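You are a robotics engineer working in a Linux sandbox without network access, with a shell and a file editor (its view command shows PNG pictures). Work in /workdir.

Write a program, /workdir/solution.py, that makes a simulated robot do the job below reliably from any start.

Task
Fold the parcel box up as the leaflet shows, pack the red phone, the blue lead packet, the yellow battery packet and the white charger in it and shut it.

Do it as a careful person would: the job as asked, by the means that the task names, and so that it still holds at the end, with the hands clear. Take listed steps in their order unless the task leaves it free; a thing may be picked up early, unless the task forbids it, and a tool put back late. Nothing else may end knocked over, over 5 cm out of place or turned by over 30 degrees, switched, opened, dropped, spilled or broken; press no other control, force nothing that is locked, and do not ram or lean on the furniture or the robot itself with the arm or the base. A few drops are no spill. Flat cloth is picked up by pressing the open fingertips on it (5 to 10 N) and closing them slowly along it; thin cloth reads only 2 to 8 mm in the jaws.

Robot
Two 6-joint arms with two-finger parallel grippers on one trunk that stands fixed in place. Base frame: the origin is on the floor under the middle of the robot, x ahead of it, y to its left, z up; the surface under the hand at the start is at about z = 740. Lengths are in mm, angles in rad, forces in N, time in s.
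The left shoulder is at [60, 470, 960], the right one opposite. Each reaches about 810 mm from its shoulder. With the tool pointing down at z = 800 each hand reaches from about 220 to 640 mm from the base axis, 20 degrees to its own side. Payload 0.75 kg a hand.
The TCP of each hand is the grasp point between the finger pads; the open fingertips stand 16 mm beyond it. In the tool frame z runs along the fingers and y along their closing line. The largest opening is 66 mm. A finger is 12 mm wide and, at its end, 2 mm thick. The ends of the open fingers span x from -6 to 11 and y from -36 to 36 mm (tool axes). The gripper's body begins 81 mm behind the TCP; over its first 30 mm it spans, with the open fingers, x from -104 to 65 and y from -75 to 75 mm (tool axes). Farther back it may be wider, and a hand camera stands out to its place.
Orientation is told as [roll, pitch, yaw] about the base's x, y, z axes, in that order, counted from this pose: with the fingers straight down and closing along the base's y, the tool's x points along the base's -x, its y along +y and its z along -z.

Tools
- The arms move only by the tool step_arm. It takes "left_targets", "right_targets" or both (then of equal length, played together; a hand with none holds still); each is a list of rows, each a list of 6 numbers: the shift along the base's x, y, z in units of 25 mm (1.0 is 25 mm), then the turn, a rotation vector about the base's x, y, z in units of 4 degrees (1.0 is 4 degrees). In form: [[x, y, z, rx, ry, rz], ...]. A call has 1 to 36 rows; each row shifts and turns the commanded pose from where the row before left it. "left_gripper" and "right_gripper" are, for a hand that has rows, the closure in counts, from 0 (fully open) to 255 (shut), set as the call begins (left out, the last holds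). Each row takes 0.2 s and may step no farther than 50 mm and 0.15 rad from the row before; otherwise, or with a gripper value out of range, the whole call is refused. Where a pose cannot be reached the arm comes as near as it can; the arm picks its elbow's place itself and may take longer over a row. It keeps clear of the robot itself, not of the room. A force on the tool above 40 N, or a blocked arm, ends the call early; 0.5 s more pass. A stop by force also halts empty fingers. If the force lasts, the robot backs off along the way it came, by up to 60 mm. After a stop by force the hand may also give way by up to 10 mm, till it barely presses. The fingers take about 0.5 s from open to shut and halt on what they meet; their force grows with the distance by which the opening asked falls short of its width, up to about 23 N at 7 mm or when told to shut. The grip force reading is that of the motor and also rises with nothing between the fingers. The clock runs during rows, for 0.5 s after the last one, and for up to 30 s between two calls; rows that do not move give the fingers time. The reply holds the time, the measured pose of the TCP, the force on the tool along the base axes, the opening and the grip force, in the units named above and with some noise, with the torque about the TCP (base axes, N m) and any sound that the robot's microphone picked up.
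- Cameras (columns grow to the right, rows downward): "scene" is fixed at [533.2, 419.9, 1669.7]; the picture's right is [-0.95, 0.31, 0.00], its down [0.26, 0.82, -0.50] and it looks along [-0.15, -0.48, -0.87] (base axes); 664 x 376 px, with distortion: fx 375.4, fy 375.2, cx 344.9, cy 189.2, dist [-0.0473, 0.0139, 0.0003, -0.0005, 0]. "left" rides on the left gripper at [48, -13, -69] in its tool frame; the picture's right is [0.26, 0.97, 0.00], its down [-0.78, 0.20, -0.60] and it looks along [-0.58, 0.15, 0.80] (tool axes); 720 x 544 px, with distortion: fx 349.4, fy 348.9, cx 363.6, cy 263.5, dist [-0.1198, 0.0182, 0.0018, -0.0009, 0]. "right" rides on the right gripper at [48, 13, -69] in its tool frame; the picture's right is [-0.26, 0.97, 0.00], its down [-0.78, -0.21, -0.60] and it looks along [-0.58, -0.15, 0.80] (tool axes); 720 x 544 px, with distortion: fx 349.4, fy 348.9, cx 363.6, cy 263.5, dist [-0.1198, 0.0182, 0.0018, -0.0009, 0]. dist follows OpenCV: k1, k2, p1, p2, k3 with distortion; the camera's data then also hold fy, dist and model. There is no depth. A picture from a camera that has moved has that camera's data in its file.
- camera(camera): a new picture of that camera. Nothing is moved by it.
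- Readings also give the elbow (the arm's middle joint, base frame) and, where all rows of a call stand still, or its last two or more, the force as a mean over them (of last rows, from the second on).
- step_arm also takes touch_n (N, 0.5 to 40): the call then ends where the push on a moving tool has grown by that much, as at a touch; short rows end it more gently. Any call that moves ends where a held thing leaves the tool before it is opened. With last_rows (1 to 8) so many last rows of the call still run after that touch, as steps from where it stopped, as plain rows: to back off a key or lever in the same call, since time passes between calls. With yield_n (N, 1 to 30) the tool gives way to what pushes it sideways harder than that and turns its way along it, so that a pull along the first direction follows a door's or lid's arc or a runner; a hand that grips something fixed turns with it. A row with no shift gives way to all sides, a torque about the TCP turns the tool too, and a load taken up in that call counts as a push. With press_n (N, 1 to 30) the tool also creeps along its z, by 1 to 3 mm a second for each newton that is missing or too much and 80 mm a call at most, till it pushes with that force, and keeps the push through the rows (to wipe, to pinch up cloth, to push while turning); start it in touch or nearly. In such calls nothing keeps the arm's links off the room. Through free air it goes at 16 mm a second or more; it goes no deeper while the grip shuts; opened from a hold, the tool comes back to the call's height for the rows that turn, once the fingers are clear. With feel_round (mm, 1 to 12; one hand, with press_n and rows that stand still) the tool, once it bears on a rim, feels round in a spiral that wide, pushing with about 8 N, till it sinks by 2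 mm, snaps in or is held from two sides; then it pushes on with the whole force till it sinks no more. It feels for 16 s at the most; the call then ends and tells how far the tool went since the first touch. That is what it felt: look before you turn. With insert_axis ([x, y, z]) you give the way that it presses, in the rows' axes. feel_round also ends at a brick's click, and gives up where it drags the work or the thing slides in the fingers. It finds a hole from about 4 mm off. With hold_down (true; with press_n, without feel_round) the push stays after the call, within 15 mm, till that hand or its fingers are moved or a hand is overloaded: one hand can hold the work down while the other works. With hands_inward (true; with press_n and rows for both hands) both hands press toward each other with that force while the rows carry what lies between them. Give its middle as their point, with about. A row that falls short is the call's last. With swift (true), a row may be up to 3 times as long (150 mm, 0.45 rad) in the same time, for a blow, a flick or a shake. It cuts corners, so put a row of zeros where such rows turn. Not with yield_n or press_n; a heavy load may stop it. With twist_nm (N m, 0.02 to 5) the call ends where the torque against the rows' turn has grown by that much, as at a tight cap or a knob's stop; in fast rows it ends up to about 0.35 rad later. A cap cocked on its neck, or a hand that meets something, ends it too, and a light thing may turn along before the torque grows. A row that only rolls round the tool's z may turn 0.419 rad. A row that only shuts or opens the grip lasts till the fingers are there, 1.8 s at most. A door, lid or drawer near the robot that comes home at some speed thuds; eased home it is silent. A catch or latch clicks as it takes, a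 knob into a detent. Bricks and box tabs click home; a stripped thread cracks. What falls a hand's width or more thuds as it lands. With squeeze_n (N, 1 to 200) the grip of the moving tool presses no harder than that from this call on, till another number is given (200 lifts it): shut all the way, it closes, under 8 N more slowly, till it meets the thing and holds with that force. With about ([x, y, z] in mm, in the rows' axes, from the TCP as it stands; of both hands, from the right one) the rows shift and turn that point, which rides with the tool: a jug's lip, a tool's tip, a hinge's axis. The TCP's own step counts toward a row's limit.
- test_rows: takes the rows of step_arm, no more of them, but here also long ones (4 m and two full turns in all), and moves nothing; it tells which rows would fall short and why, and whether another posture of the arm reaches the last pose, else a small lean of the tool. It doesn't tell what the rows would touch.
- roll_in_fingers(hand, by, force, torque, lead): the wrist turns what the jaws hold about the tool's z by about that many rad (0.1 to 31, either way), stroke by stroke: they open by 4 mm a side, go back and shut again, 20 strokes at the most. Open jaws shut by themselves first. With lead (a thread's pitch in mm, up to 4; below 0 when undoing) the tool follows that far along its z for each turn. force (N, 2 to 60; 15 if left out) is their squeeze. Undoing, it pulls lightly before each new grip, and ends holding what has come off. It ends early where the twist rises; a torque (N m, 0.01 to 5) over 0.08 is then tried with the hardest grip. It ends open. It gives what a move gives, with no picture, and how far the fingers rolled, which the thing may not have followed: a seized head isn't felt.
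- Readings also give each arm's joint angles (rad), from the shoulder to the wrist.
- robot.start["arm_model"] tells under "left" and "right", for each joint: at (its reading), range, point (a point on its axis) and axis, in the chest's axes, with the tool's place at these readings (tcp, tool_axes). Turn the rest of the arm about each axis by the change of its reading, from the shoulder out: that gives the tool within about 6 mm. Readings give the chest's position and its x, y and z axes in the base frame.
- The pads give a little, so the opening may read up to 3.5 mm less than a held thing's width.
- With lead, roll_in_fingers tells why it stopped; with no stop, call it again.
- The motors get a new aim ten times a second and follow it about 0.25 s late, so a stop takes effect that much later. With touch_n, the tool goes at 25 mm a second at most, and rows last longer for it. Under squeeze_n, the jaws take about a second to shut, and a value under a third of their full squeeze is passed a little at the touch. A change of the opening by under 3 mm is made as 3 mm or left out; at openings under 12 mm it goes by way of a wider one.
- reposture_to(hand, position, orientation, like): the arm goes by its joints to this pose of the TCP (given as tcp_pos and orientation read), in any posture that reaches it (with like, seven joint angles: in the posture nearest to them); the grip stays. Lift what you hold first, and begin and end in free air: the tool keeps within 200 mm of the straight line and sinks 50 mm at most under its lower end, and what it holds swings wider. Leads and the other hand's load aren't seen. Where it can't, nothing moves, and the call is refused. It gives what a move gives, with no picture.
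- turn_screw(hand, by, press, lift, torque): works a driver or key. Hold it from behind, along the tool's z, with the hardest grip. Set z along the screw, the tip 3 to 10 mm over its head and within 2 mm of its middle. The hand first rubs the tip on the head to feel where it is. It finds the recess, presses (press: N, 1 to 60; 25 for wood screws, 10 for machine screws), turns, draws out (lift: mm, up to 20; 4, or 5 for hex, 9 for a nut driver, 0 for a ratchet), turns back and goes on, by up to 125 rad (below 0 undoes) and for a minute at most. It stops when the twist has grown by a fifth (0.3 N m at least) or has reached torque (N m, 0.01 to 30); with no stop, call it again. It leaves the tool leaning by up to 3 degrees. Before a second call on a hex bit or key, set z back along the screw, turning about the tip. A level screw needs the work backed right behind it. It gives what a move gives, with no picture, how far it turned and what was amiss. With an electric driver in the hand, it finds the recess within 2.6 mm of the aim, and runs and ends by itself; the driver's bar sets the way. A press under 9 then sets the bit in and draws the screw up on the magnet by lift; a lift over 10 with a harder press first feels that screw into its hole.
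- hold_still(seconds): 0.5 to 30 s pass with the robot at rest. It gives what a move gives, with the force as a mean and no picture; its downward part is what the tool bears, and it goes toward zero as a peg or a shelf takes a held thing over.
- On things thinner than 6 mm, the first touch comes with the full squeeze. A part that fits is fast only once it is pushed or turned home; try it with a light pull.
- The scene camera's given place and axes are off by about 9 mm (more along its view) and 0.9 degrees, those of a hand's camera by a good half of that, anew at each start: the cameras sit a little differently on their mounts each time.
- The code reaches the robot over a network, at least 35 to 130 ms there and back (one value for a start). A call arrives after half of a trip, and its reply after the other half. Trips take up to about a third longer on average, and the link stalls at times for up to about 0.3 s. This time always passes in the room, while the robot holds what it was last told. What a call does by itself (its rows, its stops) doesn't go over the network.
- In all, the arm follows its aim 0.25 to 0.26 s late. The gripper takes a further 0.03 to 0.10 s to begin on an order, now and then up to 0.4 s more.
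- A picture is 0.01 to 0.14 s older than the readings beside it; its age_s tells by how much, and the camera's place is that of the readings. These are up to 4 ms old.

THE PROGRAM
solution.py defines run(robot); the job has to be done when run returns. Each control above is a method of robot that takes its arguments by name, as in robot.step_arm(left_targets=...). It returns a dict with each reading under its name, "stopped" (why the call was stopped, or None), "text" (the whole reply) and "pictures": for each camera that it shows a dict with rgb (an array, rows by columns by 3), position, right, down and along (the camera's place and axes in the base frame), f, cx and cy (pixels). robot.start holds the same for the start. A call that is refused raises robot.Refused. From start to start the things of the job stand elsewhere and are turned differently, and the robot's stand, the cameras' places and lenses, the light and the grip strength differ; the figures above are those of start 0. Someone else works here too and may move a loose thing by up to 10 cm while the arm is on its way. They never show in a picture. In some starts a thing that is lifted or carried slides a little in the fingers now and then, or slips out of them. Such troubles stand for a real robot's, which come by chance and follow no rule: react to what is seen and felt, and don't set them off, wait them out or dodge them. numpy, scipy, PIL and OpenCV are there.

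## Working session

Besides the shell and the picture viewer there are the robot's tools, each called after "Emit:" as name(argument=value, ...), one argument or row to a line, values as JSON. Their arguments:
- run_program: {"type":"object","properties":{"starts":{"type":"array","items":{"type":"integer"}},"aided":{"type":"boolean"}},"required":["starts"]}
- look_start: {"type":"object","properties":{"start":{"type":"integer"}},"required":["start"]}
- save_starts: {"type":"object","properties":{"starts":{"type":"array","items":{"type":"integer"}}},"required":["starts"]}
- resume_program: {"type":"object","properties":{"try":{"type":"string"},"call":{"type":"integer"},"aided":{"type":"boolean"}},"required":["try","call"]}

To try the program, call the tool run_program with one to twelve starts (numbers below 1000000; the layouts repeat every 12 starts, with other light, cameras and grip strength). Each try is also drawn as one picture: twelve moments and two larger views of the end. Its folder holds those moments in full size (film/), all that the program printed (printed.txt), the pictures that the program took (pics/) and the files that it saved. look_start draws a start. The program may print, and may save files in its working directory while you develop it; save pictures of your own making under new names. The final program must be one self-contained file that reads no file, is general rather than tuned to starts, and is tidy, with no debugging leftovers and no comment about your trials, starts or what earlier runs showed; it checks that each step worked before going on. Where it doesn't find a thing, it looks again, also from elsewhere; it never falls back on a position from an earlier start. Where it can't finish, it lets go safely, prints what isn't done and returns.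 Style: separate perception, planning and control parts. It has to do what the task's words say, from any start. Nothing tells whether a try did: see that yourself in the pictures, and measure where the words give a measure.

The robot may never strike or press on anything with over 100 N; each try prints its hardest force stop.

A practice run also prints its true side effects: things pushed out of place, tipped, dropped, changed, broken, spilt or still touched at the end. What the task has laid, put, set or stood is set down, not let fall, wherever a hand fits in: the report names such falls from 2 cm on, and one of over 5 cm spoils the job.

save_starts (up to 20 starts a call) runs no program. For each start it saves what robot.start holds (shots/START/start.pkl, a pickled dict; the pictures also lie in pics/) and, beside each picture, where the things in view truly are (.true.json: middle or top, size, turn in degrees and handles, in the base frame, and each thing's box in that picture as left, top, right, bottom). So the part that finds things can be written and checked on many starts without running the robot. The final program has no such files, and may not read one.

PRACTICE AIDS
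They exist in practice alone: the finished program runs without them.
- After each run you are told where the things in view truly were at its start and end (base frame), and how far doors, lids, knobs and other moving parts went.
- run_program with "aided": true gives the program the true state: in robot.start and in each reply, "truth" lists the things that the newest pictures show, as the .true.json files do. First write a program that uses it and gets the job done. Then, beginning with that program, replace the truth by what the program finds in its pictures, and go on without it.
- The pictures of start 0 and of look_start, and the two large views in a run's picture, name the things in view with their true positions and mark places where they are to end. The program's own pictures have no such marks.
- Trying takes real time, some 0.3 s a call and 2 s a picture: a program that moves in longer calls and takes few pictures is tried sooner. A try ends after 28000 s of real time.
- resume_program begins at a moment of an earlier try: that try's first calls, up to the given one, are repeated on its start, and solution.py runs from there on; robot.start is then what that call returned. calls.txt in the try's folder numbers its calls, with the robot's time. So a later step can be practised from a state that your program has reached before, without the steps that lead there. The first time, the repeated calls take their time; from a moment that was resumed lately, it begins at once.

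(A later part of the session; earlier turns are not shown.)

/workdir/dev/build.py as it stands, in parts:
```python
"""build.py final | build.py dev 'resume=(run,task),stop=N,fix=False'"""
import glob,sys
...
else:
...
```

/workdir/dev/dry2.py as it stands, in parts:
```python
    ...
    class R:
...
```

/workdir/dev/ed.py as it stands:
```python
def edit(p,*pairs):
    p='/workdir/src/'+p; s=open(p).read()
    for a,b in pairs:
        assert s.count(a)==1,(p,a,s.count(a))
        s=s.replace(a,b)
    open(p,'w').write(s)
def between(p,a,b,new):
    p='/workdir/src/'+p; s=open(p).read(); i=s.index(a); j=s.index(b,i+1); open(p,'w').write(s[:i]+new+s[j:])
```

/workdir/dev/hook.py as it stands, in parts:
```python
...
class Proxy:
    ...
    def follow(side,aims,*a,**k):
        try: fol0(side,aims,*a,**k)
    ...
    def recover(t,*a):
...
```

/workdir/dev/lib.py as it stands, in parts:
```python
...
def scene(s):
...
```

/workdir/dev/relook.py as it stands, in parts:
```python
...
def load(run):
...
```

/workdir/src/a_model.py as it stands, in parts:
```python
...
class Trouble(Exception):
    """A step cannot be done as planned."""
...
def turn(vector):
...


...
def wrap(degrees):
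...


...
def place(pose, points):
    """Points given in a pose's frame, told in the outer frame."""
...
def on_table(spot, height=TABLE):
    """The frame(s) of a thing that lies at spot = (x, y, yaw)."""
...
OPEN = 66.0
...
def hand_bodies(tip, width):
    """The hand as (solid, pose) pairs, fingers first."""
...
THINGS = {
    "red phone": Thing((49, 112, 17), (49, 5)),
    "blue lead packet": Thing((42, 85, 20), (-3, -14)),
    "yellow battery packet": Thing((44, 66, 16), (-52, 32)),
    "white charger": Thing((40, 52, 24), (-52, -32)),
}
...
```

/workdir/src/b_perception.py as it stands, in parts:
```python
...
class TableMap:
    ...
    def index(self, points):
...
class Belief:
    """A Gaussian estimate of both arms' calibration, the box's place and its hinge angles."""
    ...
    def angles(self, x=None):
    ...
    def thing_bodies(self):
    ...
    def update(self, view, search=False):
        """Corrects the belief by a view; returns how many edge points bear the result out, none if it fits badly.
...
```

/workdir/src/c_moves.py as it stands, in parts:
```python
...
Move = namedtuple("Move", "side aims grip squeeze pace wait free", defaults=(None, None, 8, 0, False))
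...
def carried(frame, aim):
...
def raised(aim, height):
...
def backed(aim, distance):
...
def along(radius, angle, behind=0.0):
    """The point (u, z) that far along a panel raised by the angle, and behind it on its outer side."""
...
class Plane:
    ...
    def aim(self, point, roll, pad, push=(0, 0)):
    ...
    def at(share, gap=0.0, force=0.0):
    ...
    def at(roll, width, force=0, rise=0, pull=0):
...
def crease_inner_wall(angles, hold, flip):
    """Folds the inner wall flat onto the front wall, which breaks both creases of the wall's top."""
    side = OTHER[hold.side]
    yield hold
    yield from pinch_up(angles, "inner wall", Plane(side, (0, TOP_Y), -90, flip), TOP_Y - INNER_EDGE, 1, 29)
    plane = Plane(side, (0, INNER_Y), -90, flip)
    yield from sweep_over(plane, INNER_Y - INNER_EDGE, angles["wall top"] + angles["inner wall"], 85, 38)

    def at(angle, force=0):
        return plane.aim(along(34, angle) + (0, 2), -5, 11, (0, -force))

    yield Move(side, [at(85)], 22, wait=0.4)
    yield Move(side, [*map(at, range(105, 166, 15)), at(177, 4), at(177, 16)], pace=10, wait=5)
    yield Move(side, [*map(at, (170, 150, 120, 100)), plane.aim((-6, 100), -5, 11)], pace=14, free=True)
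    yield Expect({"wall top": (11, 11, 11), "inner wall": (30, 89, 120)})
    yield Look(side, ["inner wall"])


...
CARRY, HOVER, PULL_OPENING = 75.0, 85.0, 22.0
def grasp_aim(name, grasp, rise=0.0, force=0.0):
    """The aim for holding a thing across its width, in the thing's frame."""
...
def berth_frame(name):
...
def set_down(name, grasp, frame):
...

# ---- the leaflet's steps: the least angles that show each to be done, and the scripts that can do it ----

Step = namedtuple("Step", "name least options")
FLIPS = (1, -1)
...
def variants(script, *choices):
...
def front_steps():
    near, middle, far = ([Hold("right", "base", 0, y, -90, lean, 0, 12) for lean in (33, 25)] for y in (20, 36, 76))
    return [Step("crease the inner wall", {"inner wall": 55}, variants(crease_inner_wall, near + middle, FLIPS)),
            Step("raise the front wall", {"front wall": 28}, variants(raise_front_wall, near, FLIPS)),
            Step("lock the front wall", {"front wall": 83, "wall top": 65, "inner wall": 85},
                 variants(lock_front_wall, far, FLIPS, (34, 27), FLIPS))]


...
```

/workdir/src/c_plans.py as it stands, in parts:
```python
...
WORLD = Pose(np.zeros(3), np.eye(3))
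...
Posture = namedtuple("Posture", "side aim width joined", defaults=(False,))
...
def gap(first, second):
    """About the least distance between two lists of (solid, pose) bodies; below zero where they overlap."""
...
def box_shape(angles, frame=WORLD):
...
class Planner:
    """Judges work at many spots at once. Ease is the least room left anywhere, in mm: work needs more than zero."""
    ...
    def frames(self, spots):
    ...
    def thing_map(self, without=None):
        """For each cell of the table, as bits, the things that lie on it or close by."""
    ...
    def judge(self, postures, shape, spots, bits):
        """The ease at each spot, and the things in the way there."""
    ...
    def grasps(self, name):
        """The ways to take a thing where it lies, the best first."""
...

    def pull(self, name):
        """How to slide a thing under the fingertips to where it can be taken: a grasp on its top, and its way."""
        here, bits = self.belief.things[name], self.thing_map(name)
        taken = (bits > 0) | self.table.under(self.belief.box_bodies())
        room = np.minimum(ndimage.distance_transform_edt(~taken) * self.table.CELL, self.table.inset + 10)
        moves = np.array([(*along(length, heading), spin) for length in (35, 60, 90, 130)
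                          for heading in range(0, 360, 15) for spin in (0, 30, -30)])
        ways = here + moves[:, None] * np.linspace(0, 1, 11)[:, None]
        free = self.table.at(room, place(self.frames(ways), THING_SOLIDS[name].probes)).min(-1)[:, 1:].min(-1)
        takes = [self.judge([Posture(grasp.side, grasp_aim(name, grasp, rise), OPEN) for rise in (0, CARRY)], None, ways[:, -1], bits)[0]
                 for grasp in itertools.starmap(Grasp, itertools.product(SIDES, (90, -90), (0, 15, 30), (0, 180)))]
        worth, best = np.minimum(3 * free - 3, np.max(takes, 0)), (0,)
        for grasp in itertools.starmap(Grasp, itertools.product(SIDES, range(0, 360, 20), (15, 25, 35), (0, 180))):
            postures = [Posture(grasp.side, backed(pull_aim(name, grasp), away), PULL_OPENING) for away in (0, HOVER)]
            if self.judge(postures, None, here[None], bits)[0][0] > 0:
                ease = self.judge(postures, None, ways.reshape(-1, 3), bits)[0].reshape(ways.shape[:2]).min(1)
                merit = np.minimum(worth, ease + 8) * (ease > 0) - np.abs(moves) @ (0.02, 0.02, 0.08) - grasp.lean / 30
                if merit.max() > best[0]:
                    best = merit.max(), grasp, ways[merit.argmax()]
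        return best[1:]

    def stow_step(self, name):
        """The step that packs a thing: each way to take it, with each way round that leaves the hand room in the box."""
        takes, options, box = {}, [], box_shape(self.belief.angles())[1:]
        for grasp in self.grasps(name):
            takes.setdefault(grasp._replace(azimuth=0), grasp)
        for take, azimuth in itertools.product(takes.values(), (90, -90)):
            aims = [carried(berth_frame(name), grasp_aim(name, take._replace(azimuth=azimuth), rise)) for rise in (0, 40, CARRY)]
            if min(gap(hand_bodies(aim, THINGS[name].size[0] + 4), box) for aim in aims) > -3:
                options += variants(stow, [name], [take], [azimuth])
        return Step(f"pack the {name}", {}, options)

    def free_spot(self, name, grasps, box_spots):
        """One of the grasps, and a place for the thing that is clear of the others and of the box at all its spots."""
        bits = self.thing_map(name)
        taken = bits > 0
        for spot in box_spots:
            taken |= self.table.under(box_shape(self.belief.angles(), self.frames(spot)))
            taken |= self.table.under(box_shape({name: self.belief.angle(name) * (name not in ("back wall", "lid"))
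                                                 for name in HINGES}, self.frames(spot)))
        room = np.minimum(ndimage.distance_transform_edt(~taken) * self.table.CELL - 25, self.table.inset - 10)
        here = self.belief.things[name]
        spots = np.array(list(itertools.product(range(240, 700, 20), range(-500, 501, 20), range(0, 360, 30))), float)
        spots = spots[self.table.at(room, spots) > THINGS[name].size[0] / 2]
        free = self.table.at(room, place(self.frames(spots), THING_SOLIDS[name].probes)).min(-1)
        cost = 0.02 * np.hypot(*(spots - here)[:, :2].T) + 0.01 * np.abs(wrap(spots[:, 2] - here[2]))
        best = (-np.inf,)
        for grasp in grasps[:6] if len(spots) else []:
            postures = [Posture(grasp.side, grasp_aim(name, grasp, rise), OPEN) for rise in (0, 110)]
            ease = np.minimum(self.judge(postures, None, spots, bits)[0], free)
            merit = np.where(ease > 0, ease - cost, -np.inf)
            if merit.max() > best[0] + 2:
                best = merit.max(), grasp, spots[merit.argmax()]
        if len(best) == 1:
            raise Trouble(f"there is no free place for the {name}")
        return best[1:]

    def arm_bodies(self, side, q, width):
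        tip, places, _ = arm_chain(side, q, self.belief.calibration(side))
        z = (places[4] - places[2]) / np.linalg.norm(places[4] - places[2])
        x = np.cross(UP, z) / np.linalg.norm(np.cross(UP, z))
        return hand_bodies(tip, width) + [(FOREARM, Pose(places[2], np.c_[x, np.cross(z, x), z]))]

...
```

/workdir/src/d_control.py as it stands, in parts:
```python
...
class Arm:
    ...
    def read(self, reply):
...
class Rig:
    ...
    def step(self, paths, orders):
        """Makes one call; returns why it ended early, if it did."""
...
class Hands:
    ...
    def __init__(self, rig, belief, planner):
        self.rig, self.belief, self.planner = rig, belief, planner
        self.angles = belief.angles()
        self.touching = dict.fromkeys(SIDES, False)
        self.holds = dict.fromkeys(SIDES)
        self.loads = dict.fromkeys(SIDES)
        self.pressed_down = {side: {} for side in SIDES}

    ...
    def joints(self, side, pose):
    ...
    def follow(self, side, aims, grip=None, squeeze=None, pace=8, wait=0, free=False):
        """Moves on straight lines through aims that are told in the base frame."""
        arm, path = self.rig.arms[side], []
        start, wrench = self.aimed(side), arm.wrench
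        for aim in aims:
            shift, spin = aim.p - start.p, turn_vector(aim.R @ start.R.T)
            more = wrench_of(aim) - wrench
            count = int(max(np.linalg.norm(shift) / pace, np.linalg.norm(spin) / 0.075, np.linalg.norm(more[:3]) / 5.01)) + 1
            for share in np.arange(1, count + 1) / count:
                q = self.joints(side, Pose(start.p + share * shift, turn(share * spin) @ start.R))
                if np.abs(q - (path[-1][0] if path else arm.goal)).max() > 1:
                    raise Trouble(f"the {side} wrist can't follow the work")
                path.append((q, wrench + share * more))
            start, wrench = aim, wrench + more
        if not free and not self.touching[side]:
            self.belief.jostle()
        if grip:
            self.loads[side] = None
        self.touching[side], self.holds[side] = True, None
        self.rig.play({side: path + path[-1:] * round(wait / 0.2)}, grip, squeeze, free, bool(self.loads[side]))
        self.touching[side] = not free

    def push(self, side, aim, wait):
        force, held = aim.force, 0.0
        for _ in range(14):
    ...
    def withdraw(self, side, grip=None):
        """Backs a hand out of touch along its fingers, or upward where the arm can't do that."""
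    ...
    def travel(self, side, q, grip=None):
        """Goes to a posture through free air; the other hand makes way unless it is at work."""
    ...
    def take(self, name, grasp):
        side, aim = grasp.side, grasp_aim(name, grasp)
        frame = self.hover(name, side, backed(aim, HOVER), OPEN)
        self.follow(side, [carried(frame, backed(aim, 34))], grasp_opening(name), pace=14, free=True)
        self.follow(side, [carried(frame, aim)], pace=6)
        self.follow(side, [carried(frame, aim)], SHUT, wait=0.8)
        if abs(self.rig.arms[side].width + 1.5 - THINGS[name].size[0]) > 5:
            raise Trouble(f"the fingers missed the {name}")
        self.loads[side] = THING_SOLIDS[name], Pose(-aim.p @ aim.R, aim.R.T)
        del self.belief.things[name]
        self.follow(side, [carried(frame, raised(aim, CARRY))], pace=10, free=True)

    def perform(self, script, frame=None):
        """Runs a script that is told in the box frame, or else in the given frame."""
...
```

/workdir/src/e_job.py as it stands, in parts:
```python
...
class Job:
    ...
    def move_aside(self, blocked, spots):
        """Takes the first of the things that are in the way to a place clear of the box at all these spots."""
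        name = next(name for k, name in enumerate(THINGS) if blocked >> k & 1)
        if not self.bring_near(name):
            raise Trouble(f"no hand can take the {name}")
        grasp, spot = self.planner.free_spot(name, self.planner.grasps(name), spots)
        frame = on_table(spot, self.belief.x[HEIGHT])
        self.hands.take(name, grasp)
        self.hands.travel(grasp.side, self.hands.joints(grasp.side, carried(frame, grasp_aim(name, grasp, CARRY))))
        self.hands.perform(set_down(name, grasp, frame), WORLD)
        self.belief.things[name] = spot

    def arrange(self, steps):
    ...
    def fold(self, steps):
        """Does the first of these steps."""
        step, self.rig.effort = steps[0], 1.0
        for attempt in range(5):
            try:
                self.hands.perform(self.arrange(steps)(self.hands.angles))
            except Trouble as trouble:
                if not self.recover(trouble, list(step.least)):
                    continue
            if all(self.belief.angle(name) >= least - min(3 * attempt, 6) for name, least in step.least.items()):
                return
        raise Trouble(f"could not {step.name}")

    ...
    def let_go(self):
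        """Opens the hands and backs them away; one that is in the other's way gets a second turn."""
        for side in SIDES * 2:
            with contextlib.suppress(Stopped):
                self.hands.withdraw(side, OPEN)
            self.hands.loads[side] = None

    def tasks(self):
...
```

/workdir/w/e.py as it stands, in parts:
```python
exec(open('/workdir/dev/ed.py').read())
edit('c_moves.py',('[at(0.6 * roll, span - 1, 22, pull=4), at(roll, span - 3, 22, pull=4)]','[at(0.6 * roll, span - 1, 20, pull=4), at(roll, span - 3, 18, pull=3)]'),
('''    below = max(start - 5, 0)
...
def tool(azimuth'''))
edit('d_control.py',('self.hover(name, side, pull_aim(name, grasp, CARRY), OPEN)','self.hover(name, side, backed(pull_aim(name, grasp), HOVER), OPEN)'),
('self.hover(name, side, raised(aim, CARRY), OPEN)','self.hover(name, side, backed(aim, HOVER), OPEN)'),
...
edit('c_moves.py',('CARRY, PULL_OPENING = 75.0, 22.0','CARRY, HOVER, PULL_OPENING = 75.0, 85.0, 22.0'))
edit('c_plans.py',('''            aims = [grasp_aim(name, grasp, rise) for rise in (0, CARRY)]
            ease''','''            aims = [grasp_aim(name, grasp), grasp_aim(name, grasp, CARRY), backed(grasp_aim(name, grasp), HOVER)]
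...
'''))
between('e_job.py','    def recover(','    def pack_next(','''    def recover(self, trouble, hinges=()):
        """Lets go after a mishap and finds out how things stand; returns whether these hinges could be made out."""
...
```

```bash
cd /workdir; cp -r src w/src_072; cat > w/fix73.py <<'EOF'
exec(open('/workdir/dev/ed.py').read())
edit('c_moves.py',
 ("return plane.aim(along(34, angle) + (0, 2), -5, 11, (0, -force))", "return plane.aim(along(34, angle) + (0, 2), -5, 19, (0, -force))"),
 ("yield Move(side, [at(85)], 22, wait=0.4)", "yield Move(side, [at(85)], 38, wait=0.4)"),
 ("plane.aim((-6, 100), -5, 11)], pace=14", "plane.aim((-6, 100), -5, 19)], pace=14"),
 ('''# ---- the leaflet's steps: the least angles that show each to be done, and the scripts that can do it ----

Step = namedtuple("Step", "name least options")''',
  '''# ---- the leaflet's steps ----

# The least angles that show a step to be done, and the scripts that can do it. Where the angles don't tell all,
# the script also has to have run to its end.
Step = namedtuple("Step", "name least options angles_tell", defaults=(True,))'''),
 ('variants(crease_inner_wall, near + middle, FLIPS)),', 'variants(crease_inner_wall, near + middle, FLIPS), False),'))
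edit('c_plans.py',
 ('''            ease = np.minimum(self.judge(postures, None, spots, bits)[0], free)
            merit = np.where(ease > 0, ease - cost, -np.inf)
''', '''            postures.append(Posture(grasp.side, backed(grasp_aim(name, grasp), HOVER), OPEN))
            ease = self.judge(postures, None, spots, bits)[0]
            merit = np.where((ease > 0) & (free > 0), np.minimum(ease - 6, free) - cost, -np.inf)
'''))
edit('d_control.py',
 ('''        self.loads = dict.fromkeys(SIDES)
''', '''        self.clasping = dict.fromkeys(SIDES, False)
        self.loads = dict.fromkeys(SIDES)
        self.taken = dict.fromkeys(SIDES)
'''),
 ('''        if grip:
            self.loads[side] = None
''', '''        if grip:
            self.loads[side] = None
        self.clasping[side] |= grip is not None and not free
'''),
 ('''        self.touching[side] = not free

''', '''        self.touching[side] = not free
        self.clasping[side] &= not free

'''),
 ('''        if abs(self.rig.arms[side].width + 1.5 - THINGS[name].size[0]) > 5:
            raise Trouble(f"the fingers missed the {name}")
        self.loads[side] = THING_SOLIDS[name], Pose(-aim.p @ aim.R, aim.R.T)
        del self.belief.things[name]
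        self.follow(side, [carried(frame, raised(aim, CARRY))], pace=10, free=True)
''', '''        if not self.has(side, name):
            raise Trouble(f"the fingers missed the {name}")
        self.loads[side] = THING_SOLIDS[name], Pose(-aim.p @ aim.R, aim.R.T)
        self.taken[side] = name, grasp, self.belief.things.pop(name)
        self.follow(side, [carried(frame, raised(aim, CARRY))], pace=10, free=True)

    def has(self, side, name):
        return abs(self.rig.arms[side].width + 1.5 - THINGS[name].size[0]) < 5

    def lay(self, name, grasp, spot):
        """Sets the thing that is in the hand down on the table."""
        frame = on_table(spot, self.belief.x[HEIGHT])
        self.travel(grasp.side, self.joints(grasp.side, carried(frame, grasp_aim(name, grasp, CARRY))))
        self.perform(set_down(name, grasp, frame), WORLD)
        self.belief.things[name] = spot

    def release(self, side):
        """Backs a hand away empty: a thing goes back to where it lay, and fingers that were closed on card open first."""
        if self.loads[side] and self.has(side, self.taken[side][0]):
            self.lay(*self.taken[side])
        self.loads[side] = None
        self.withdraw(side, OPEN if self.clasping[side] else None)
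'''))
edit('e_job.py',
 ('''        frame = on_table(spot, self.belief.x[HEIGHT])
        self.hands.take(name, grasp)
        self.hands.travel(grasp.side, self.hands.joints(grasp.side, carried(frame, grasp_aim(name, grasp, CARRY))))
        self.hands.perform(set_down(name, grasp, frame), WORLD)
        self.belief.things[name] = spot
''', '''        self.hands.take(name, grasp)
        self.hands.lay(name, grasp, spot)
'''),
 ('''                if not self.recover(trouble, list(step.least)):
''', '''                if not (self.recover(trouble, list(step.least)) and step.angles_tell):
'''),
 ('''        """Opens the hands and backs them away; one that is in the other's way gets a second turn."""
        for side in SIDES * 2:
            with contextlib.suppress(Stopped):
                self.hands.withdraw(side, OPEN)
            self.hands.loads[side] = None
''', '''        """Empties the hands and backs them away; one that is in the other's way gets a second turn."""
        for side in SIDES * 2:
            with contextlib.suppress(Stopped):
                self.hands.release(side)
'''))
EOF
python w/fix73.py; cat dev/hook.py; cat dev/dry2.py
```

```text
import pickle, time, zlib, traceback, os
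np.set_printoptions(precision=0, suppress=True, linewidth=250)
def short(k): return ''.join(w[0] for w in k.split()) if ' ' in k else k
class Proxy:
    def __init__(s, robot, n=0): s.r=robot; s.start=robot.start; s.Refused=robot.Refused; s.n=n; s.truth={}; s.last=robot.start; s.note(robot.start)
    def note(s, r):
        if r.get('truth'): s.truth={t['name'].replace('parcel box ','').replace('lid wing','wing').replace('lid flap','flap'):t for t in r['truth']}
    def __getattr__(s, name):
        def call(**k):
            r=getattr(s.r,name)(**k); s.n+=1; s.last=r; s.note(r)
            with open('texts.txt','a') as f: print(f'#{s.n}',name,{a:(np.round(np.sum(v,0)*([25]*3+[4]*3)).tolist(),len(v)) if 'targets' in a else v for a,v in k.items()},'|',r['text'].split('truth')[0].replace('\n',' | '),file=f)
            extra=[l for l in r['text'].split('\n') if l.startswith('heard') or 'short by' in l]
            if r['stopped'] or extra: LOG(f"#{s.n} ! {(r['stopped'] or '')[:90]} {str(extra).replace('hand out of reach, approached as far as the arm can:','')}")
            return r
        return call
def LOG(*a):
    with open('log.txt','a') as f: print(*a,file=f)
def dev_run(robot, resume=None, stop=None, fix=False, most=4, calls=600, peek=None):
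    P=Proxy(robot); job=Job(P); first=0; looks=[]; T0=time.time()
    if resume:
        first=resume[1]; P.n,state=pickle.loads(zlib.decompress(open(f'/workdir/runs/{resume[0]}/task{first}.z','rb').read()))
        for obj,d in zip((job.rig,job.belief,job.belief.table,job.hands),state): vars(obj).update(d)
    b,h,rig=job.belief,job.hands,job.rig; n0=P.n
    for k,g in b.unsure.items():
        if len(g)==2: b.unsure[k]=Guess(*g,b.angle(k),0.)
    def state(): return [{k:v for k,v in vars(o).items() if k not in('robot','rig','belief','planner','table') and not callable(v)} for o in (rig,b,b.table,h)]
    def errs():
        T=P.truth; o=''
        if 'parcel box' in T: t=T['parcel box']; o=f"d{np.r_[b.spot[:2]-t['centre'][:2],wrap(b.spot[2]-t['yaw'])]} "
        return o+' '.join(f"{short(k)}={T[k]['now']:.0f}"+(f"({b.angle(k):.0f}{'?'*(k in b.unsure)})" if abs(b.angle(k)-T[k]['now'])>2.5 or k in b.unsure else '') for k in HINGES if k in T and (abs(T[k]['now'])>2 or abs(b.angle(k))>2))
    view0=rig.view
    def view(side,reply=None):
        v=view0(side,reply)
        looks.append(dict(n=P.n,side=side,joints=v.joints,widths=v.widths,gains=rig.gains[side],truth=P.truth,load=h.loads[side],belief=pickle.dumps({k:v for k,v in vars(b).items() if k!='table' and not callable(v)})))
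        return v
    rig.view=view; obs0=h.observe
    def observe(side,search=False):
        t=time.process_time(); v,ok=obs0(side,search); LOG(f"#{P.n} look {side[0]} {'ok' if ok else 'BAD'} {errs()}"+(f' t{time.process_time()-t:.0f}' if time.process_time()-t>4 else ''))
        if fix:
            for k in HINGES:
                if k in P.truth and k not in b.unsure and abs(P.truth[k]['now']-b.angle(k))>6 and b.doubt(k)>0: b.expect(k,P.truth[k]['now'],3); LOG('   FIXED',k)
            h.angles.update(b.angles())
        return v,ok
    h.observe=observe; fol0=h.follow
    def follow(side,aims,*a,**k):
        try: fol0(side,aims,*a,**k)
        finally: f=b.frame; arm=rig.arms[side]; tip=h.tip(side); LOG(f"#{P.n}   {side[0]} {(tip.p-f.p)@f.R} e{(tip.p-aims[-1].p)@f.R} F{np.array(P.last[side+'_ft_force'])@f.R} ff{aims[-1].force@f.R} w{arm.width:.0f} g{P.last[side+'_grasp_force']:.0f}")
    def follow2(side,aims,*a,**k):
        follow(side,aims,*a,**k)
        if peek and peek[0]<=P.n<=peek[1]: P.camera(camera='scene'); LOG('      peek',errs())
    h.follow=follow2
    def traced(obj,name,say):
        f0=getattr(obj,name)
        def f(*a):
            r=f0(*a); LOG(f'#{P.n} {name}',say(r,*a)); return r
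        setattr(obj,name,f)
    def thing(r,name,views):
        t=P.truth.get(name); s=b.things.get(name)
        return name,r,s,b.packed.get(name),t and (t['centre'],t['yaw'],t['tilt'])
    traced(b,'find_on_table',thing); traced(b,'find_in_box',thing)
    traced(h,'drag',lambda r,holds,way:f"{[tuple(x[:7]) for x in holds]} {way[0]} {way[-1]} got {b.spot}"); traced(h,'hold',lambda r,*holds:f'{[tuple(x[:7]) for x in holds]} {b.spot}')
    rec0=job.recover
    troubles=[]
    def recover(t,*a):
        LOG(f'#{P.n} TROUBLE',t); troubles.append(t)
        if len(troubles)>most or P.n-n0>calls: raise RuntimeError('too much trouble')
        return rec0(t,*a)
    job.recover=recover; marks=[]
    try:
        for k,(name,f) in list(enumerate(job.tasks()))[first:stop]:
            open(f'task{k}.z','wb').write(zlib.compress(pickle.dumps((P.n,state())))); LOG(f'== {k} {name} #{P.n} t{time.time()-T0:.0f}'); marks.append(k)
            f()
        print('DONE')
    except Exception as e:
        print('FAILED in',marks[-1],repr(e)); LOG('FAILED',traceback.format_exc())
    try:
        open(f'task{marks[-1]+1}.z','wb').write(zlib.compress(pickle.dumps((P.n,state())))); LOG(f'== end #{P.n} t{time.time()-T0:.0f}')
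        job.let_go()
        for side in SIDES: h.park(side)
    except Exception as e: print('let go',repr(e))
    pickle.dump(looks,open('looks.pkl','wb'))
"""kinematic dry run of the whole job on a surveyed scene"""
exec(open('/workdir/dev/lib.py').read())
import traceback
def dry(s,verbose=False):
    class A:
        def __init__(a,side): a.side=side; a.q=a.goal=PARK.copy(); a.wrench=np.zeros(6); a.width=66.; a.lag=lambda:0
    class R:
        def __init__(r): r.arms={h:A(h) for h in SIDES}; r.calls=r.rows=r.pics=0; r.worst=[99,99]
        def view(r,side,reply=None): r.pics+=1
        clicks=0
        def play(r,paths,grip=None,squeeze=None,free=False,carrying=False):
          r.clicks+=1
          for side,path in paths.items():
            a=r.arms[side]; r.calls+=-(-len(path)//36); r.rows+=len(path)
            if grip is not None and not squeeze or grip==0: a.width=grip if grip or not r.thing else r.thing
            for q,w in path[::3]+path[-1:]:
                c=job.planner.clearances(side,q,a.width,job.hands.bodies(OTHER[side])); r.worst=np.minimum(r.worst,c[[0,3]]+[99*(len(paths)>1),0])
            a.q=a.goal=path[-1][0]; a.wrench=path[-1][1]
    job=Job.__new__(Job); job.rig=rig=R(); job.belief=b=scene(s); job.planner=Planner(b); job.hands=h=Hands(rig,b,job.planner); job.done=[]; rig.thing=0
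    def observe(side,search=False): rig.pics+=1; b.unsure={}; return None,True
    h.observe=observe; b.take_in=lambda *a:None
    def fot(name,v): rig.thing=THINGS[name].size[0]-1; return True
    def fib(name,v): rig.thing=0; b.packed[name]=np.r_[THINGS[name].berth,0]; return True
    b.find_on_table=fot; b.find_in_box=fib; out=[]
    d0=h.drag
    def drag(holds,way): out.append('  drag '+' + '.join(f'{hold.side[0]} {hold.panel}{hold.x},{hold.y} az{hold.azimuth} l{hold.lean} s{hold.spin}' for hold in holds)+f' -> {way[-1].round()}'); d0(holds,way)
    h.drag=drag; m0=job.move_aside
    def aside(bl,sp): old=dict(b.things); m0(bl,sp); out.extend(f'  aside {n} {old[n].round()} -> {b.things[n].round()}' for n in old if (old[n]!=b.things[n]).any()); rig.thing=0
    job.move_aside=aside; p0=h.pull
    def pull(n,g,way): out.append(f'  pull {n} {tuple(g)} {way[0].round()} -> {way[-1].round()}'); p0(n,g,way); rig.thing=0
    h.pull=pull
    def rec(t,*a): raise RuntimeError(t)
    job.recover=rec; T=time.time()
    for name,f in list(job.tasks())[1:]:
        t=time.time(); rig.worst=[99,99]
        try: f()
        except Exception as e:
            out.append(f'FAIL {name}: {e}')
            if verbose or not isinstance(e,(RuntimeError,Trouble)): out.append(traceback.format_exc()[-900:])
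            break
        if verbose or rig.worst[0]<5 or rig.worst[1]<0: out.append(f'{name} t{time.time()-t:.0f} gap/room {rig.worst}')
    print(f'== {s} {scene(s).spot.round()} calls {rig.calls} rows {rig.rows} pics {rig.pics} t{time.time()-T:.0f}\n'+'\n'.join(out),flush=True)
    return job
if __name__=='__main__':
    for s in sys.argv[1:]: dry(int(s.rstrip('v')),s.endswith('v'))
```

```bash
cd /workdir; python dev/build.py dev 'most=10,calls=1000'; for s in "0 1 2 3 4 5" "6 7 8 9 10 11"; do OMP_NUM_THREADS=1 python dev/dry2.py $s > w/dry_${s:0:1}.txt 2>&1 & done; wait; cat w/dry_0.txt w/dry_6.txt | grep -v '^  drag' | cut -c1-200
```

```text
== 0 [ 300. -148.  115.] calls 371 rows 4346 pics 92 t42
  pull red phone ('left', 200, 35, 0) [638. 121. 116.] -> [608. 104.  86.]
  aside red phone [638. 121. 116.] -> [680. 260.  90.]
  aside blue lead packet [549. 208.  30.] -> [640. 360. 120.]
  aside yellow battery packet [ 607. -122.  151.] -> [ 300. -480.    0.]
  aside white charger [527.  48.  28.] -> [560. 260.   0.]
== 1 [442. -50. 190.] calls 310 rows 3490 pics 85 t24
== 2 [356. -37. 162.] calls 354 rows 3965 pics 92 t37
  aside red phone [319. 237.  72.] -> [300. 400.   0.]
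  aside yellow battery packet [575. 292.  94.] -> [600. 320.  60.]
  aside white charger [442. 218. 138.] -> [520. 400. 150.]
== 3 [ 404. -123.  206.] calls 324 rows 3580 pics 86 t32
  aside red phone [285. 128.  68.] -> [300. 360.  60.]
  aside yellow battery packet [459. 171. 153.] -> [440. 400. 150.]
== 4 [417. -31. 153.] calls 306 rows 3517 pics 83 t30
== 5 [ 349. -114.  190.] calls 340 rows 3723 pics 89 t46
  aside yellow battery packet [460. 106.  34.] -> [480. 180.  30.]
  aside red phone [319. 161.  78.] -> [520. 300.  90.]
  aside yellow battery packet [480. 180.  30.] -> [520. 420.  30.]
== 6 [ 348. -172.  182.] calls 320 rows 3613 pics 84 t30
  aside red phone [325. 131. 112.] -> [540. 260.  90.]
  aside yellow battery packet [516. 135.  78.] -> [560. 380.  60.]
== 7 [380.  -5. 188.] calls 300 rows 3391 pics 83 t22
== 8 [ 385. -166.  166.] calls 356 rows 4013 pics 90 t41
  aside red phone [424.  98.  76.] -> [560. 380.  60.]
  aside blue lead packet [431. 278.  22.] -> [420. 400.   0.]
  pull yellow battery packet ('left', 140, 15, 180) [567. 117. 138.] -> [507. 117. 138.]
  aside yellow battery packet [567. 117. 138.] -> [300. 380. 120.]
  aside white charger [278. 235.  38.] -> [660. 240. 270.]
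== 9 [439. -56. 178.] calls 315 rows 3593 pics 85 t28
  aside red phone [356. 245.  60.] -> [340. 300.   0.]
== 10 [ 450. -157.  210.] calls 313 rows 3420 pics 85 t29
  aside red phone [377. 120.  84.] -> [380. 360.  90.]
== 11 [ 430. -115.  178.] calls 323 rows 3663 pics 85 t34
  aside red phone [401. 222.  88.] -> [400. 260.  90.]
  aside yellow battery packet [575. 162. -12.] -> [620. 140.  90.]
```

```bash
cd /workdir; cat > w/t74.py <<'EOF'
exec(open('/workdir/dev/lib.py').read())
for s,name,spot in ((0,'red phone',(680,260,90)),(8,'white charger',(660,240,270)),(0,'blue lead packet',(640,360,120))):
    b=scene(s); p=Planner(b); b.things={name:np.array(spot,float)}
    bits=p.thing_map()
    for d in (0,5,10):
        b.things[name]=np.array(spot,float)+[d,0,0]
        out=[]
        for g in p.grasps(name)[:4]:
            aims=[grasp_aim(name, g), grasp_aim(name, g, CARRY), backed(grasp_aim(name, g), HOVER)]
            out.append((tuple(g),[round(float(p.judge([Posture(g.side,a,OPEN)],None,b.things[name][None],bits)[0][0])) for a in aims]))
        print(s,name,d,out)
EOF
python w/t74.py; grep -n "phone" runs/072_start12/log.txt | cut -c1-220
```

```text
0 red phone 0 [(('left', -90, 22, 180), [13, 19, 22]), (('left', -90, 30, 180), [22, 22, 22]), (('left', -90, 30, 0), [22, 22, 22]), (('left', -90, 22, 0), [9, 13, 22])]
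0 red phone 5 [(('left', -90, 30, 180), [22, 22, 22]), (('left', -90, 30, 0), [21, 22, 22]), (('left', -90, 22, 180), [9, 14, 22]), (('left', -90, 22, 0), [5, 8, 22])]
0 red phone 10 [(('left', -90, 30, 180), [21, 22, 22]), (('left', -90, 30, 0), [18, 22, 22]), (('left', -90, 22, 180), [5, 9, 22])]
8 white charger 0 [(('left', 90, 22, 180), [22, 22, 22]), (('left', 90, 22, 0), [21, 22, 22]), (('left', 90, 30, 180), [22, 22, 22]), (('left', 90, 30, 0), [22, 22, 22])]
8 white charger 5 [(('left', 90, 22, 180), [20, 22, 22]), (('left', 90, 22, 0), [17, 21, 22]), (('left', 90, 30, 180), [22, 22, 22]), (('left', 90, 30, 0), [22, 22, 22])]
8 white charger 10 [(('left', 90, 22, 180), [17, 22, 22]), (('left', 90, 22, 0), [14, 17, 22]), (('left', 90, 30, 180), [22, 22, 22]), (('left', 90, 30, 0), [22, 22, 22])]
0 blue lead packet 0 [(('left', -90, 15, 180), [16, 22, 22]), (('left', -90, 22, 180), [21, 22, 22]), (('left', -90, 22, 0), [16, 22, 22]), (('left', -90, 30, 180), [22, 22, 22])]
0 blue lead packet 5 [(('left', -90, 15, 180), [16, 22, 22]), (('left', -90, 22, 180), [21, 22, 22]), (('left', -90, 22, 0), [16, 22, 22]), (('left', -90, 30, 180), [22, 22, 22])]
0 blue lead packet 10 [(('left', -90, 15, 180), [16, 22, 22]), (('left', -90, 22, 180), [21, 22, 22]), (('left', -90, 22, 0), [16, 22, 22]), (('left', -90, 30, 180), [22, 22, 22])]
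2:#14 find_on_table ('red phone', True, array([637., 122., 116.]), None, ([639.0, 120.0, 748.0], 115.0, 0))
7:#16 find_on_table ('red phone', True, array([634., 123., 116.]), None, ([639.0, 120.0, 748.0], 115.0, 0))
11:#23 find_on_table ('red phone', True, array([634.,  64., 114.]), None, ([636.0, 63.0, 748.0], 113.0, 0))
12:#23 TROUBLE the red phone has been moved
16:#30 find_on_table ('red phone', True, array([632.,  65., 114.]), None, ([636.0, 63.0, 748.0], 113.0, 0))
20:#38 find_on_table ('red phone', True, array([611., 111.,  82.]), None, ([613.0, 111.0, 748.0], 83.0, 0))
315:#367 TROUBLE no hand can take the red phone
317:#370 find_on_table ('red phone', True, array([675., 263.,  90.]), None, ([682.0, 260.0, 748.0], 91.0, 0))
328:#381 find_in_box ('red phone', True, None, array([  47.,    8., -179.]), ([346.0, 26.0, 751.0], -1.0, 0))
```

```bash
cd /workdir; cat dev/lib.py | head -40; sed -n 305,330p runs/072_start12/log.txt | cut -c1-220
```

```text
import glob,pickle,sys,time
for f in sorted(glob.glob('/workdir/src/*.py')): exec(compile(open(f).read(),f,'exec'))
np.set_printoptions(precision=1,suppress=True,linewidth=200)
def qstart(r,h):
    p=np.array(r[h+'_tcp_pos']); R=Rotation.from_euler('xyz',r[h+'_orientation']).as_matrix()@DOWN
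    return joints_for(h,Pose(p+16*R[:,2],R))
def startview(st,h):
    pic=st['pictures'][h]; return View(h,pic,{s:qstart(st,s) for s in SIDES},{s:st[s+'_gripper_width'] for s in SIDES},grey_balance(pic['rgb']))
def img(v):
    t=np.exp(v.light); r=t*(1/3-v.green/3+v.warm/2); b=t*(1/3-v.green/3-v.warm/2); g=t*(1/3+2*v.green/3)
    im=np.clip(np.dstack([b,g,r]),0,255); im=255*(im/255)**.75; im[v.hidden]*=[1,.6,.6]; return im.astype('u1')
def draw(b,v,x=None,k=.6,tag=''):
    x=b.x if x is None else x; im=cv2.resize(img(v),None,fx=k,fy=k,interpolation=cv2.INTER_AREA); e,s=b.support(v,x)
    for uv,t,q in zip(e.uv,e.on_table,s): cv2.circle(im,tuple((uv*k*4).astype(int)),5,((0,255,0) if t else (255,255,0)) if q>.4 else (0,0,255),-1,cv2.LINE_AA,2)
    im=im[::-1,::-1].copy(); cv2.putText(im,tag,(3,14),0,.45,(0,255,255),1,cv2.LINE_AA); return im
def sheet(ims,cols,path='/workdir/w/a.png'):
    ims=list(ims)
    while len(ims)%cols: ims.append(0*ims[0])
    cv2.imwrite(path,np.vstack([np.hstack(ims[i:i+cols]) for i in range(0,len(ims),cols)]))
def views_of(run,s,name='survey.pkl'):
    D=pickle.load(open(f'/workdir/runs/{run}_start{s}/{name}','rb')); G={}; V=[]
    for e in D:
        G[e['c']]=grey_balance(e['pic']['rgb'],G.get(e['c'])); V.append(View(e['c'],e['pic'],e['q'],e['width'],G[e['c']]))
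    return D,V
def truth0(s):
    import json
    T={}
    for f in glob.glob(f'/workdir/shots/{s}/pics/*.true.json'):
        for t in json.load(open(f))['things']: T[t['name']]=t
    return T
def scene(s):
    b=Belief(); b.x,b.P,b.things,t=pickle.load(open(f'/workdir/w/scene{s}.pkl','rb')); vars(b.table).update(t); return b
def mapimg(b,tag='',extra=()):
    t=b.table; im=np.zeros(t.SHAPE+(3,),'u1'); im[t.headroom<0]=(0,0,120); im[t.bare]=150; im[t.under(b.box_bodies())]=(90,150,200); im[t.under(b.thing_bodies())]=(255,80,0); im[(195-50)//5]=(0,255,0)
    for bodies,c in extra: m=t.under(bodies); im[m&~shrink(m,1)]=c
    im=cv2.resize(im[::-1,::-1],None,fx=1.5,fy=1.5,interpolation=cv2.INTER_NEAREST); cv2.putText(im,tag,(3,14),0,.45,(0,255,255),1,cv2.LINE_AA); return im
#357 look r ok d[1. 4. 1.] fw=90 wt=84 iw=95 flap=16 rs=91 rbe=88 ls=91(94) lbe=89 lfe=90
#359 look r ok d[0. 5. 0.] fw=90 wt=84 iw=95 flap=16 rs=91 rbe=88 ls=91 lbe=89 lfe=90
#360   r [ -3. 327.  29.] e[ 0.  0. -0.] F[ 1. -0.  3.] ff[0. 0. 0.] w66 g0
#362   r [ -4.  51. 249.] e[-1.  1. -1.] F[10. 11. -4.] ff[0. 0. 0.] w66 g1
#363   r [ -4.  66. 241.] e[-1. -0.  1.] F[-7. -9.  2.] ff[0. 0. 0.] w34 g0
#364   r [ -5. -47. 203.] e[-2. -1.  1.] F[4. 6. 0.] ff[0. 0. 0.] w34 g0
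#365   r [ -2. 191. 279.] e[ 2. -1. -0.] F[-1. -2. -3.] ff[0. 0. 0.] w34 g0
#366 look r ok d[-2.  4.  0.] fw=90 wt=84 iw=95 bw=42 flap=17 rs=91 rbe=89 ls=91 lbe=90 lfe=90
== 11 pack the things #366 t1138
#367   l [ -1. -38.  78.] e[ 0. -0. -1.] F[-7.  5. -4.] ff[0. 0. 0.] w66 g0
#367 TROUBLE no hand can take the red phone
#368 look l ok d[-3.  4.  1.] fw=90 wt=84 iw=95 flap=17 rs=91 rbe=89 rfe=90 ls=91 lbe=90 lfe=90
#370 find_on_table ('red phone', True, array([675., 263.,  90.]), None, ([682.0, 260.0, 748.0], 91.0, 0))
#371   l [-262. -237.   40.] e[-0.  2.  1.] F[12. -3.  3.] ff[0. 0. 0.] w66 g0
#372   l [-273. -240.    7.] e[ 1. -1. -0.] F[13. -3.  2.] ff[0. 0. 0.] w66 g0
#373   l [-276. -239.    7.] e[-1. -0. -1.] F[ 4. -0.  4.] ff[0. 0. 0.] w48 g27
#374   l [-274. -239.   80.] e[ 0. -0. -2.] F[-6.  2. -6.] ff[0. 0. 0.] w48 g27
#376 look l ok d[-2.  3.  1.] fw=90 wt=84 iw=95 bw=42 flap=17 rs=91(94) rbe=89 rfe=90 lbe=90 lfe=90
#377   l [50.  6. 37.] e[ 1. -2. -1.] F[-1. -1.  2.] ff[0. 0. 0.] w48 g27
#378   l [51.  8. 10.] e[ 2. -0.  0.] F[ 2. -2.  7.] ff[ 0.  0. -3.] w48 g27
#379   l [51.  8. 10.] e[ 2.  1. -1.] F[ 0. -2. -5.] ff[0. 0. 0.] w53 g0
#380   l [ 50.  10. 121.] e[1. 2. 0.] F[ 0.  0. -4.] ff[0. 0. 0.] w53 g0
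#381 look l ok d[-1.  3. -0.] fw=90 wt=84 iw=95 bw=41 lid=16 flap=17(14) rs=91 rbe=89 rfe=90 lbe=90
#381 find_in_box ('red phone', True, None, array([  47.,    8., -179.]), ([346.0, 26.0, 751.0], -1.0, 0))
#383 find_on_table ('blue lead packet', True, array([658., 362.,  90.]), None, ([661.0, 359.0, 750.0], 90.0, 0))
#384   l [-251. -329.   39.] e[ 1.  0. -3.] F[14. -2.  1.] ff[0. 0. 0.] w60 g0
```

```bash
cd /workdir; cat > w/t75.py <<'EOF'
exec(open('/workdir/dev/lib.py').read())
import zlib, __main__
class U(pickle.Unpickler):
    def find_class(s,m,n):
        return globals()[n] if n in globals() and not m.startswith('numpy') and m not in('builtins','collections') else super().find_class(m,n)
import io
n,state=U(io.BytesIO(zlib.decompress(open('runs/072_start12/task11.z','rb').read()))).load()
b=Belief(); vars(b).update(state[1]); vars(b.table).update(state[2]); p=Planner(b)
print(b.spot,b.things)
for name in THINGS:
    print(name,[tuple(g) for g in p.grasps(name)])
    st=p.stow_step(name); print('  options',len(st.options))
name='red phone'; bits=p.thing_map()
others = [body for other, body in zip(b.things, b.thing_bodies()) if other != name]
for g in itertools.starmap(Grasp, itertools.product(['left'], (90, -90), (15, 22, 30), (0, 180))):
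    aims=[grasp_aim(name, g), grasp_aim(name, g, CARRY), backed(grasp_aim(name, g), HOVER)]
    print(tuple(g),[round(float(p.judge([Posture(g.side,a,OPEN)],None,b.things[name][None],bits)[0][0])) for a in aims])
box = box_shape(b.angles())[1:]
for g in p.grasps(name):
  for az in (90,-90):
    aims = [carried(berth_frame(name), grasp_aim(name, g._replace(azimuth=az), rise)) for rise in (0, 40, CARRY)]
    print(tuple(g),az,[round(gap(hand_bodies(aim, THINGS[name].size[0] + 4), box),1) for aim in aims])
print(b.angles())
EOF
python w/t75.py; grep -n "^Thing\|^THINGS" -A7 src/a_model.py | head -30
```

```text
[395.4  36.2 177.3] {'red phone': array([680., 260.,  90.]), 'blue lead packet': array([660., 360.,  90.]), 'yellow battery packet': array([ 320., -500.,  120.]), 'white charger': array([560., 260.,   0.])}
red phone [('left', -90, 22, 180), ('left', -90, 30, 180), ('left', -90, 30, 0), ('left', -90, 22, 0)]
  options 0
blue lead packet [('left', -90, 8, 180), ('left', -90, 8, 0), ('left', -90, 15, 180), ('left', -90, 15, 0), ('left', -90, 22, 180), ('left', -90, 22, 0), ('left', -90, 30, 180), ('left', -90, 30, 0)]
  options 16
yellow battery packet [('right', -90, 8, 0), ('right', -90, 15, 0), ('right', -90, 22, 0), ('right', 90, 0, 0), ('right', -90, 0, 180), ('right', -90, 30, 0), ('right', 90, 0, 180), ('right', -90, 0, 0), ('right', -90, 8, 180), ('right', 90, 8, 180), ('right', 90, 8, 0)]
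  options 12
white charger [('left', 90, 0, 180), ('left', 90, 0, 0), ('left', -90, 0, 180), ('left', -90, 0, 0), ('left', 90, 8, 180), ('left', 90, 8, 0), ('left', -90, 8, 180), ('left', -90, 8, 0), ('left', 90, 15, 180), ('left', 90, 15, 0), ('left', -90, 15, 180), ('left', -90, 15, 0), ('left', -90, 22, 180), ('left', -90, 22, 0), ('left', -90, 30, 0)]
  options 17
('left', 90, 15, 0) [-99, -99, -99]
('left', 90, 15, 180) [-99, -99, -99]
('left', 90, 22, 0) [-99, -99, -99]
('left', 90, 22, 180) [-99, -99, -99]
('left', 90, 30, 0) [-99, -99, -99]
('left', 90, 30, 180) [-99, -99, -99]
('left', -90, 15, 0) [-99, -99, 7]
('left', -90, 15, 180) [-12, -6, 13]
('left', -90, 22, 0) [8, 12, 22]
('left', -90, 22, 180) [12, 17, 22]
('left', -90, 30, 0) [22, 22, 22]
('left', -90, 30, 180) [22, 22, 22]
('left', -90, 22, 180) 90 [np.float64(-5.1), np.float64(11.1), np.float64(26.5)]
('left', -90, 22, 180) -90 [np.float64(-3.8), np.float64(11.4), np.float64(25.6)]
('left', -90, 30, 180) 90 [np.float64(-5.8), np.float64(9.9), np.float64(25.6)]
('left', -90, 30, 180) -90 [np.float64(-6.9), np.float64(-0.5), np.float64(18.1)]
('left', -90, 30, 0) 90 [np.float64(-5.8), np.float64(8.8), np.float64(25.6)]
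('left', -90, 30, 0) -90 [np.float64(-6.9), np.float64(8.8), np.float64(24.3)]
('left', -90, 22, 0) 90 [np.float64(-3.0), np.float64(9.8), np.float64(26.5)]
('left', -90, 22, 0) -90 [np.float64(-3.8), np.float64(9.8), np.float64(25.6)]
{'front wall': np.float64(88.73210177841621), 'wall top': np.float64(83.72740808492631), 'inner wall': np.float64(95.0), 'back wall': np.float64(42.441291483777185), 'lid': np.float64(15.32394701148262), 'flap': np.float64(16.38870904199306), 'right side': np.float64(93.3252240892941), 'right wing': np.float64(0.15937476500124084), 'right back ear': np.float64(88.59782948606433), 'right front ear': np.float64(91.44348511292203), 'left side': np.float64(90.67046093503544), 'left wing': np.float64(-0.16809184571489266), 'left back ear': np.float64(88.47948085429204), 'left front ear': np.float64(90.85017070394794)}
307:Thing = namedtuple("Thing", "size berth")
308:THINGS = {
309-    "red phone": Thing((49, 112, 17), (49, 5)),
310-    "blue lead packet": Thing((42, 85, 20), (-3, -14)),
311-    "yellow battery packet": Thing((44, 66, 16), (-52, 32)),
312-    "white charger": Thing((40, 52, 24), (-52, -32)),
313-}
314-THING_SOLIDS = {name: block((-w / 2, -l / 2, 0), (w / 2, l / 2, h)) for name, ((w, l, h), _) in THINGS.items()}
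315-THING_TOPS = {name: block((1 - w / 2, 1 - l / 2, h - 1), (w / 2 - 1, l / 2 - 1, h)) for name, ((w, l, h), _) in THINGS.items()}
```

```bash
cd /workdir; cat > w/fix74.py <<'EOF'
exec(open('/workdir/dev/ed.py').read())
edit('c_plans.py',
 ('''    def pull(self, name):
''', '''    def take_ease(self, name, spots, bits, leans):
        """The ease of the best way to take a thing with one of these leans, at each spot."""
        return np.max([self.judge([Posture(grasp.side, grasp_aim(name, grasp, rise), OPEN) for rise in (0, CARRY)], None, spots, bits)[0]
                       for grasp in itertools.starmap(Grasp, itertools.product(SIDES, (90, -90), leans, (0, 180)))], 0)

    def pull(self, name):
'''),
 ('''        takes = [self.judge([Posture(grasp.side, grasp_aim(name, grasp, rise), OPEN) for rise in (0, CARRY)], None, ways[:, -1], bits)[0]
                 for grasp in itertools.starmap(Grasp, itertools.product(SIDES, (90, -90), (0, 15, 30), (0, 180)))]
        worth, best = np.minimum(3 * free - 3, np.max(takes, 0)), (0,)
''', '''        worth, best = np.minimum(3 * free - 3, self.take_ease(name, ways[:, -1], bits, (0, 15, 30))), (0,)
'''),
 ('''        takes, options, box = {}, [], box_shape(self.belief.angles())[1:]
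''', '''        takes, rooms, box = {}, {}, box_shape(self.belief.angles())[1:]
'''),
 ('''            if min(gap(hand_bodies(aim, THINGS[name].size[0] + 4), box) for aim in aims) > -3:
                options += variants(stow, [name], [take], [azimuth])
        return Step(f"pack the {name}", {}, options)
''', '''            rooms[take, azimuth] = min(gap(hand_bodies(aim, THINGS[name].size[0] + 4), box) for aim in aims)
        least = np.clip(max(rooms.values(), default=0) - 1, -9, -3)
        return Step(f"pack the {name}", {}, [variants(stow, [name], [take], [azimuth])[0]
                                             for (take, azimuth), room in rooms.items() if room > least])
'''),
 ('''        best = (-np.inf,)
        for grasp in grasps[:6] if len(spots) else []:
            postures = [Posture(grasp.side, grasp_aim(name, grasp, rise), OPEN) for rise in (0, 110)]
            postures.append(Posture(grasp.side, backed(grasp_aim(name, grasp), HOVER), OPEN))
            ease = self.judge(postures, None, spots, bits)[0]
            merit = np.where((ease > 0) & (free > 0), np.minimum(ease - 6, free) - cost, -np.inf)
''', '''        best = (-np.inf,)
        if len(spots):
            cost += 8 * (self.take_ease(name, spots, bits, (0, 15)) < 8)
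        for grasp in grasps[:6] if len(spots) else []:
            postures = [Posture(grasp.side, grasp_aim(name, grasp, rise), OPEN) for rise in (0, 110)]
            ease = np.minimum(self.judge(postures, None, spots, bits)[0], free)
            merit = np.where(ease > 0, ease - cost, -np.inf)
'''))
EOF
python w/fix74.py; python - <<'EOF'
import re
s=open('/workdir/src/c_plans.py').read()
a=s.index("        free = self.table.at(room, place(self.frames(spots), THING_SOLIDS[name].probes)).min(-1)\n        cost")
b=s.index("    def arm_bodies")
s=s[:a]+'''        free = self.table.at(room, place(self.frames(spots), THING_SOLIDS[name].probes)).min(-1)
        spots, free, best = spots[free > 0], free[free > 0], (-np.inf,)
        if len(spots):
            cost = 0.02 * np.hypot(*(spots - here)[:, :2].T) + 0.01 * np.abs(wrap(spots[:, 2] - here[2]))
            cost += 8 * (self.take_ease(name, spots, bits, (0, 15)) < 8)
            for grasp in grasps[:6]:
                postures = [Posture(grasp.side, grasp_aim(name, grasp, rise), OPEN) for rise in (0, 110)]
                ease = np.minimum(self.judge(postures, None, spots, bits)[0], free)
                merit = np.where(ease > 0, ease - cost, -np.inf)
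                if merit.max() > best[0] + 2:
                    best = merit.max(), grasp, spots[merit.argmax()]
        if len(best) == 1:
            raise Trouble(f"there is no free place for the {name}")
        return best[1:]

'''+s[b:]
open('/workdir/src/c_plans.py','w').write(s)
EOF
python w/t75.py | head -9 | grep options;  for s in "0 1 2 3 4 5" "6 7 8 9 10 11"; do OMP_NUM_THREADS=1 python dev/dry2.py $s > w/dry_${s:0:1}.txt 2>&1 & done; wait; cat w/dry_0.txt w/dry_6.txt | grep -v '^  drag' | cut -c1-200
```

```text
  options 3
  options 16
  options 12
  options 17
== 0 [ 300. -148.  115.] calls 16 rows 180 pics 2 t7
  pull red phone ('left', 200, 35, 0) [638. 121. 116.] -> [608. 104.  86.]
  aside red phone [638. 121. 116.] -> [640. 260.  30.]
FAIL fold up the right side: there is no free place for the blue lead packet
== 1 [442. -50. 190.] calls 310 rows 3490 pics 85 t28
== 2 [356. -37. 162.] calls 352 rows 3938 pics 92 t50
  aside red phone [319. 237.  72.] -> [340. 500.  90.]
  aside yellow battery packet [575. 292.  94.] -> [600. 320.  60.]
  aside white charger [442. 218. 138.] -> [520. 420. 150.]
== 3 [ 404. -123.  206.] calls 324 rows 3557 pics 86 t44
  aside red phone [285. 128.  68.] -> [320. 340. 120.]
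  aside yellow battery packet [459. 171. 153.] -> [460. 400. 120.]
== 4 [417. -31. 153.] calls 306 rows 3517 pics 83 t26
== 5 [ 349. -114.  190.] calls 340 rows 3725 pics 89 t46
  aside yellow battery packet [460. 106.  34.] -> [480. 180.  60.]
  aside red phone [319. 161.  78.] -> [520. 300.  60.]
  aside yellow battery packet [480. 180.  60.] -> [600. 380.  60.]
== 6 [ 348. -172.  182.] calls 320 rows 3613 pics 84 t38
  aside red phone [325. 131. 112.] -> [560. 280.  90.]
  aside yellow battery packet [516. 135.  78.] -> [560. 400.  60.]
== 7 [380.  -5. 188.] calls 300 rows 3391 pics 83 t24
== 8 [ 385. -166.  166.] calls 355 rows 4008 pics 90 t48
  aside red phone [424.  98.  76.] -> [600. 360.  60.]
  aside blue lead packet [431. 278.  22.] -> [300. 420.   0.]
  pull yellow battery packet ('left', 140, 15, 180) [567. 117. 138.] -> [507. 117. 138.]
  aside yellow battery packet [567. 117. 138.] -> [440. 400.  90.]
  aside white charger [278. 235.  38.] -> [660. 220. 270.]
== 9 [439. -56. 178.] calls 315 rows 3593 pics 85 t29
  aside red phone [356. 245.  60.] -> [340. 300.   0.]
== 10 [ 450. -157.  210.] calls 313 rows 3421 pics 85 t31
  aside red phone [377. 120.  84.] -> [380. 380.  90.]
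== 11 [ 430. -115.  178.] calls 322 rows 3592 pics 85 t40
  aside red phone [401. 222.  88.] -> [400. 280.  90.]
  aside yellow battery packet [575. 162. -12.] -> [420. 400.   0.]
```

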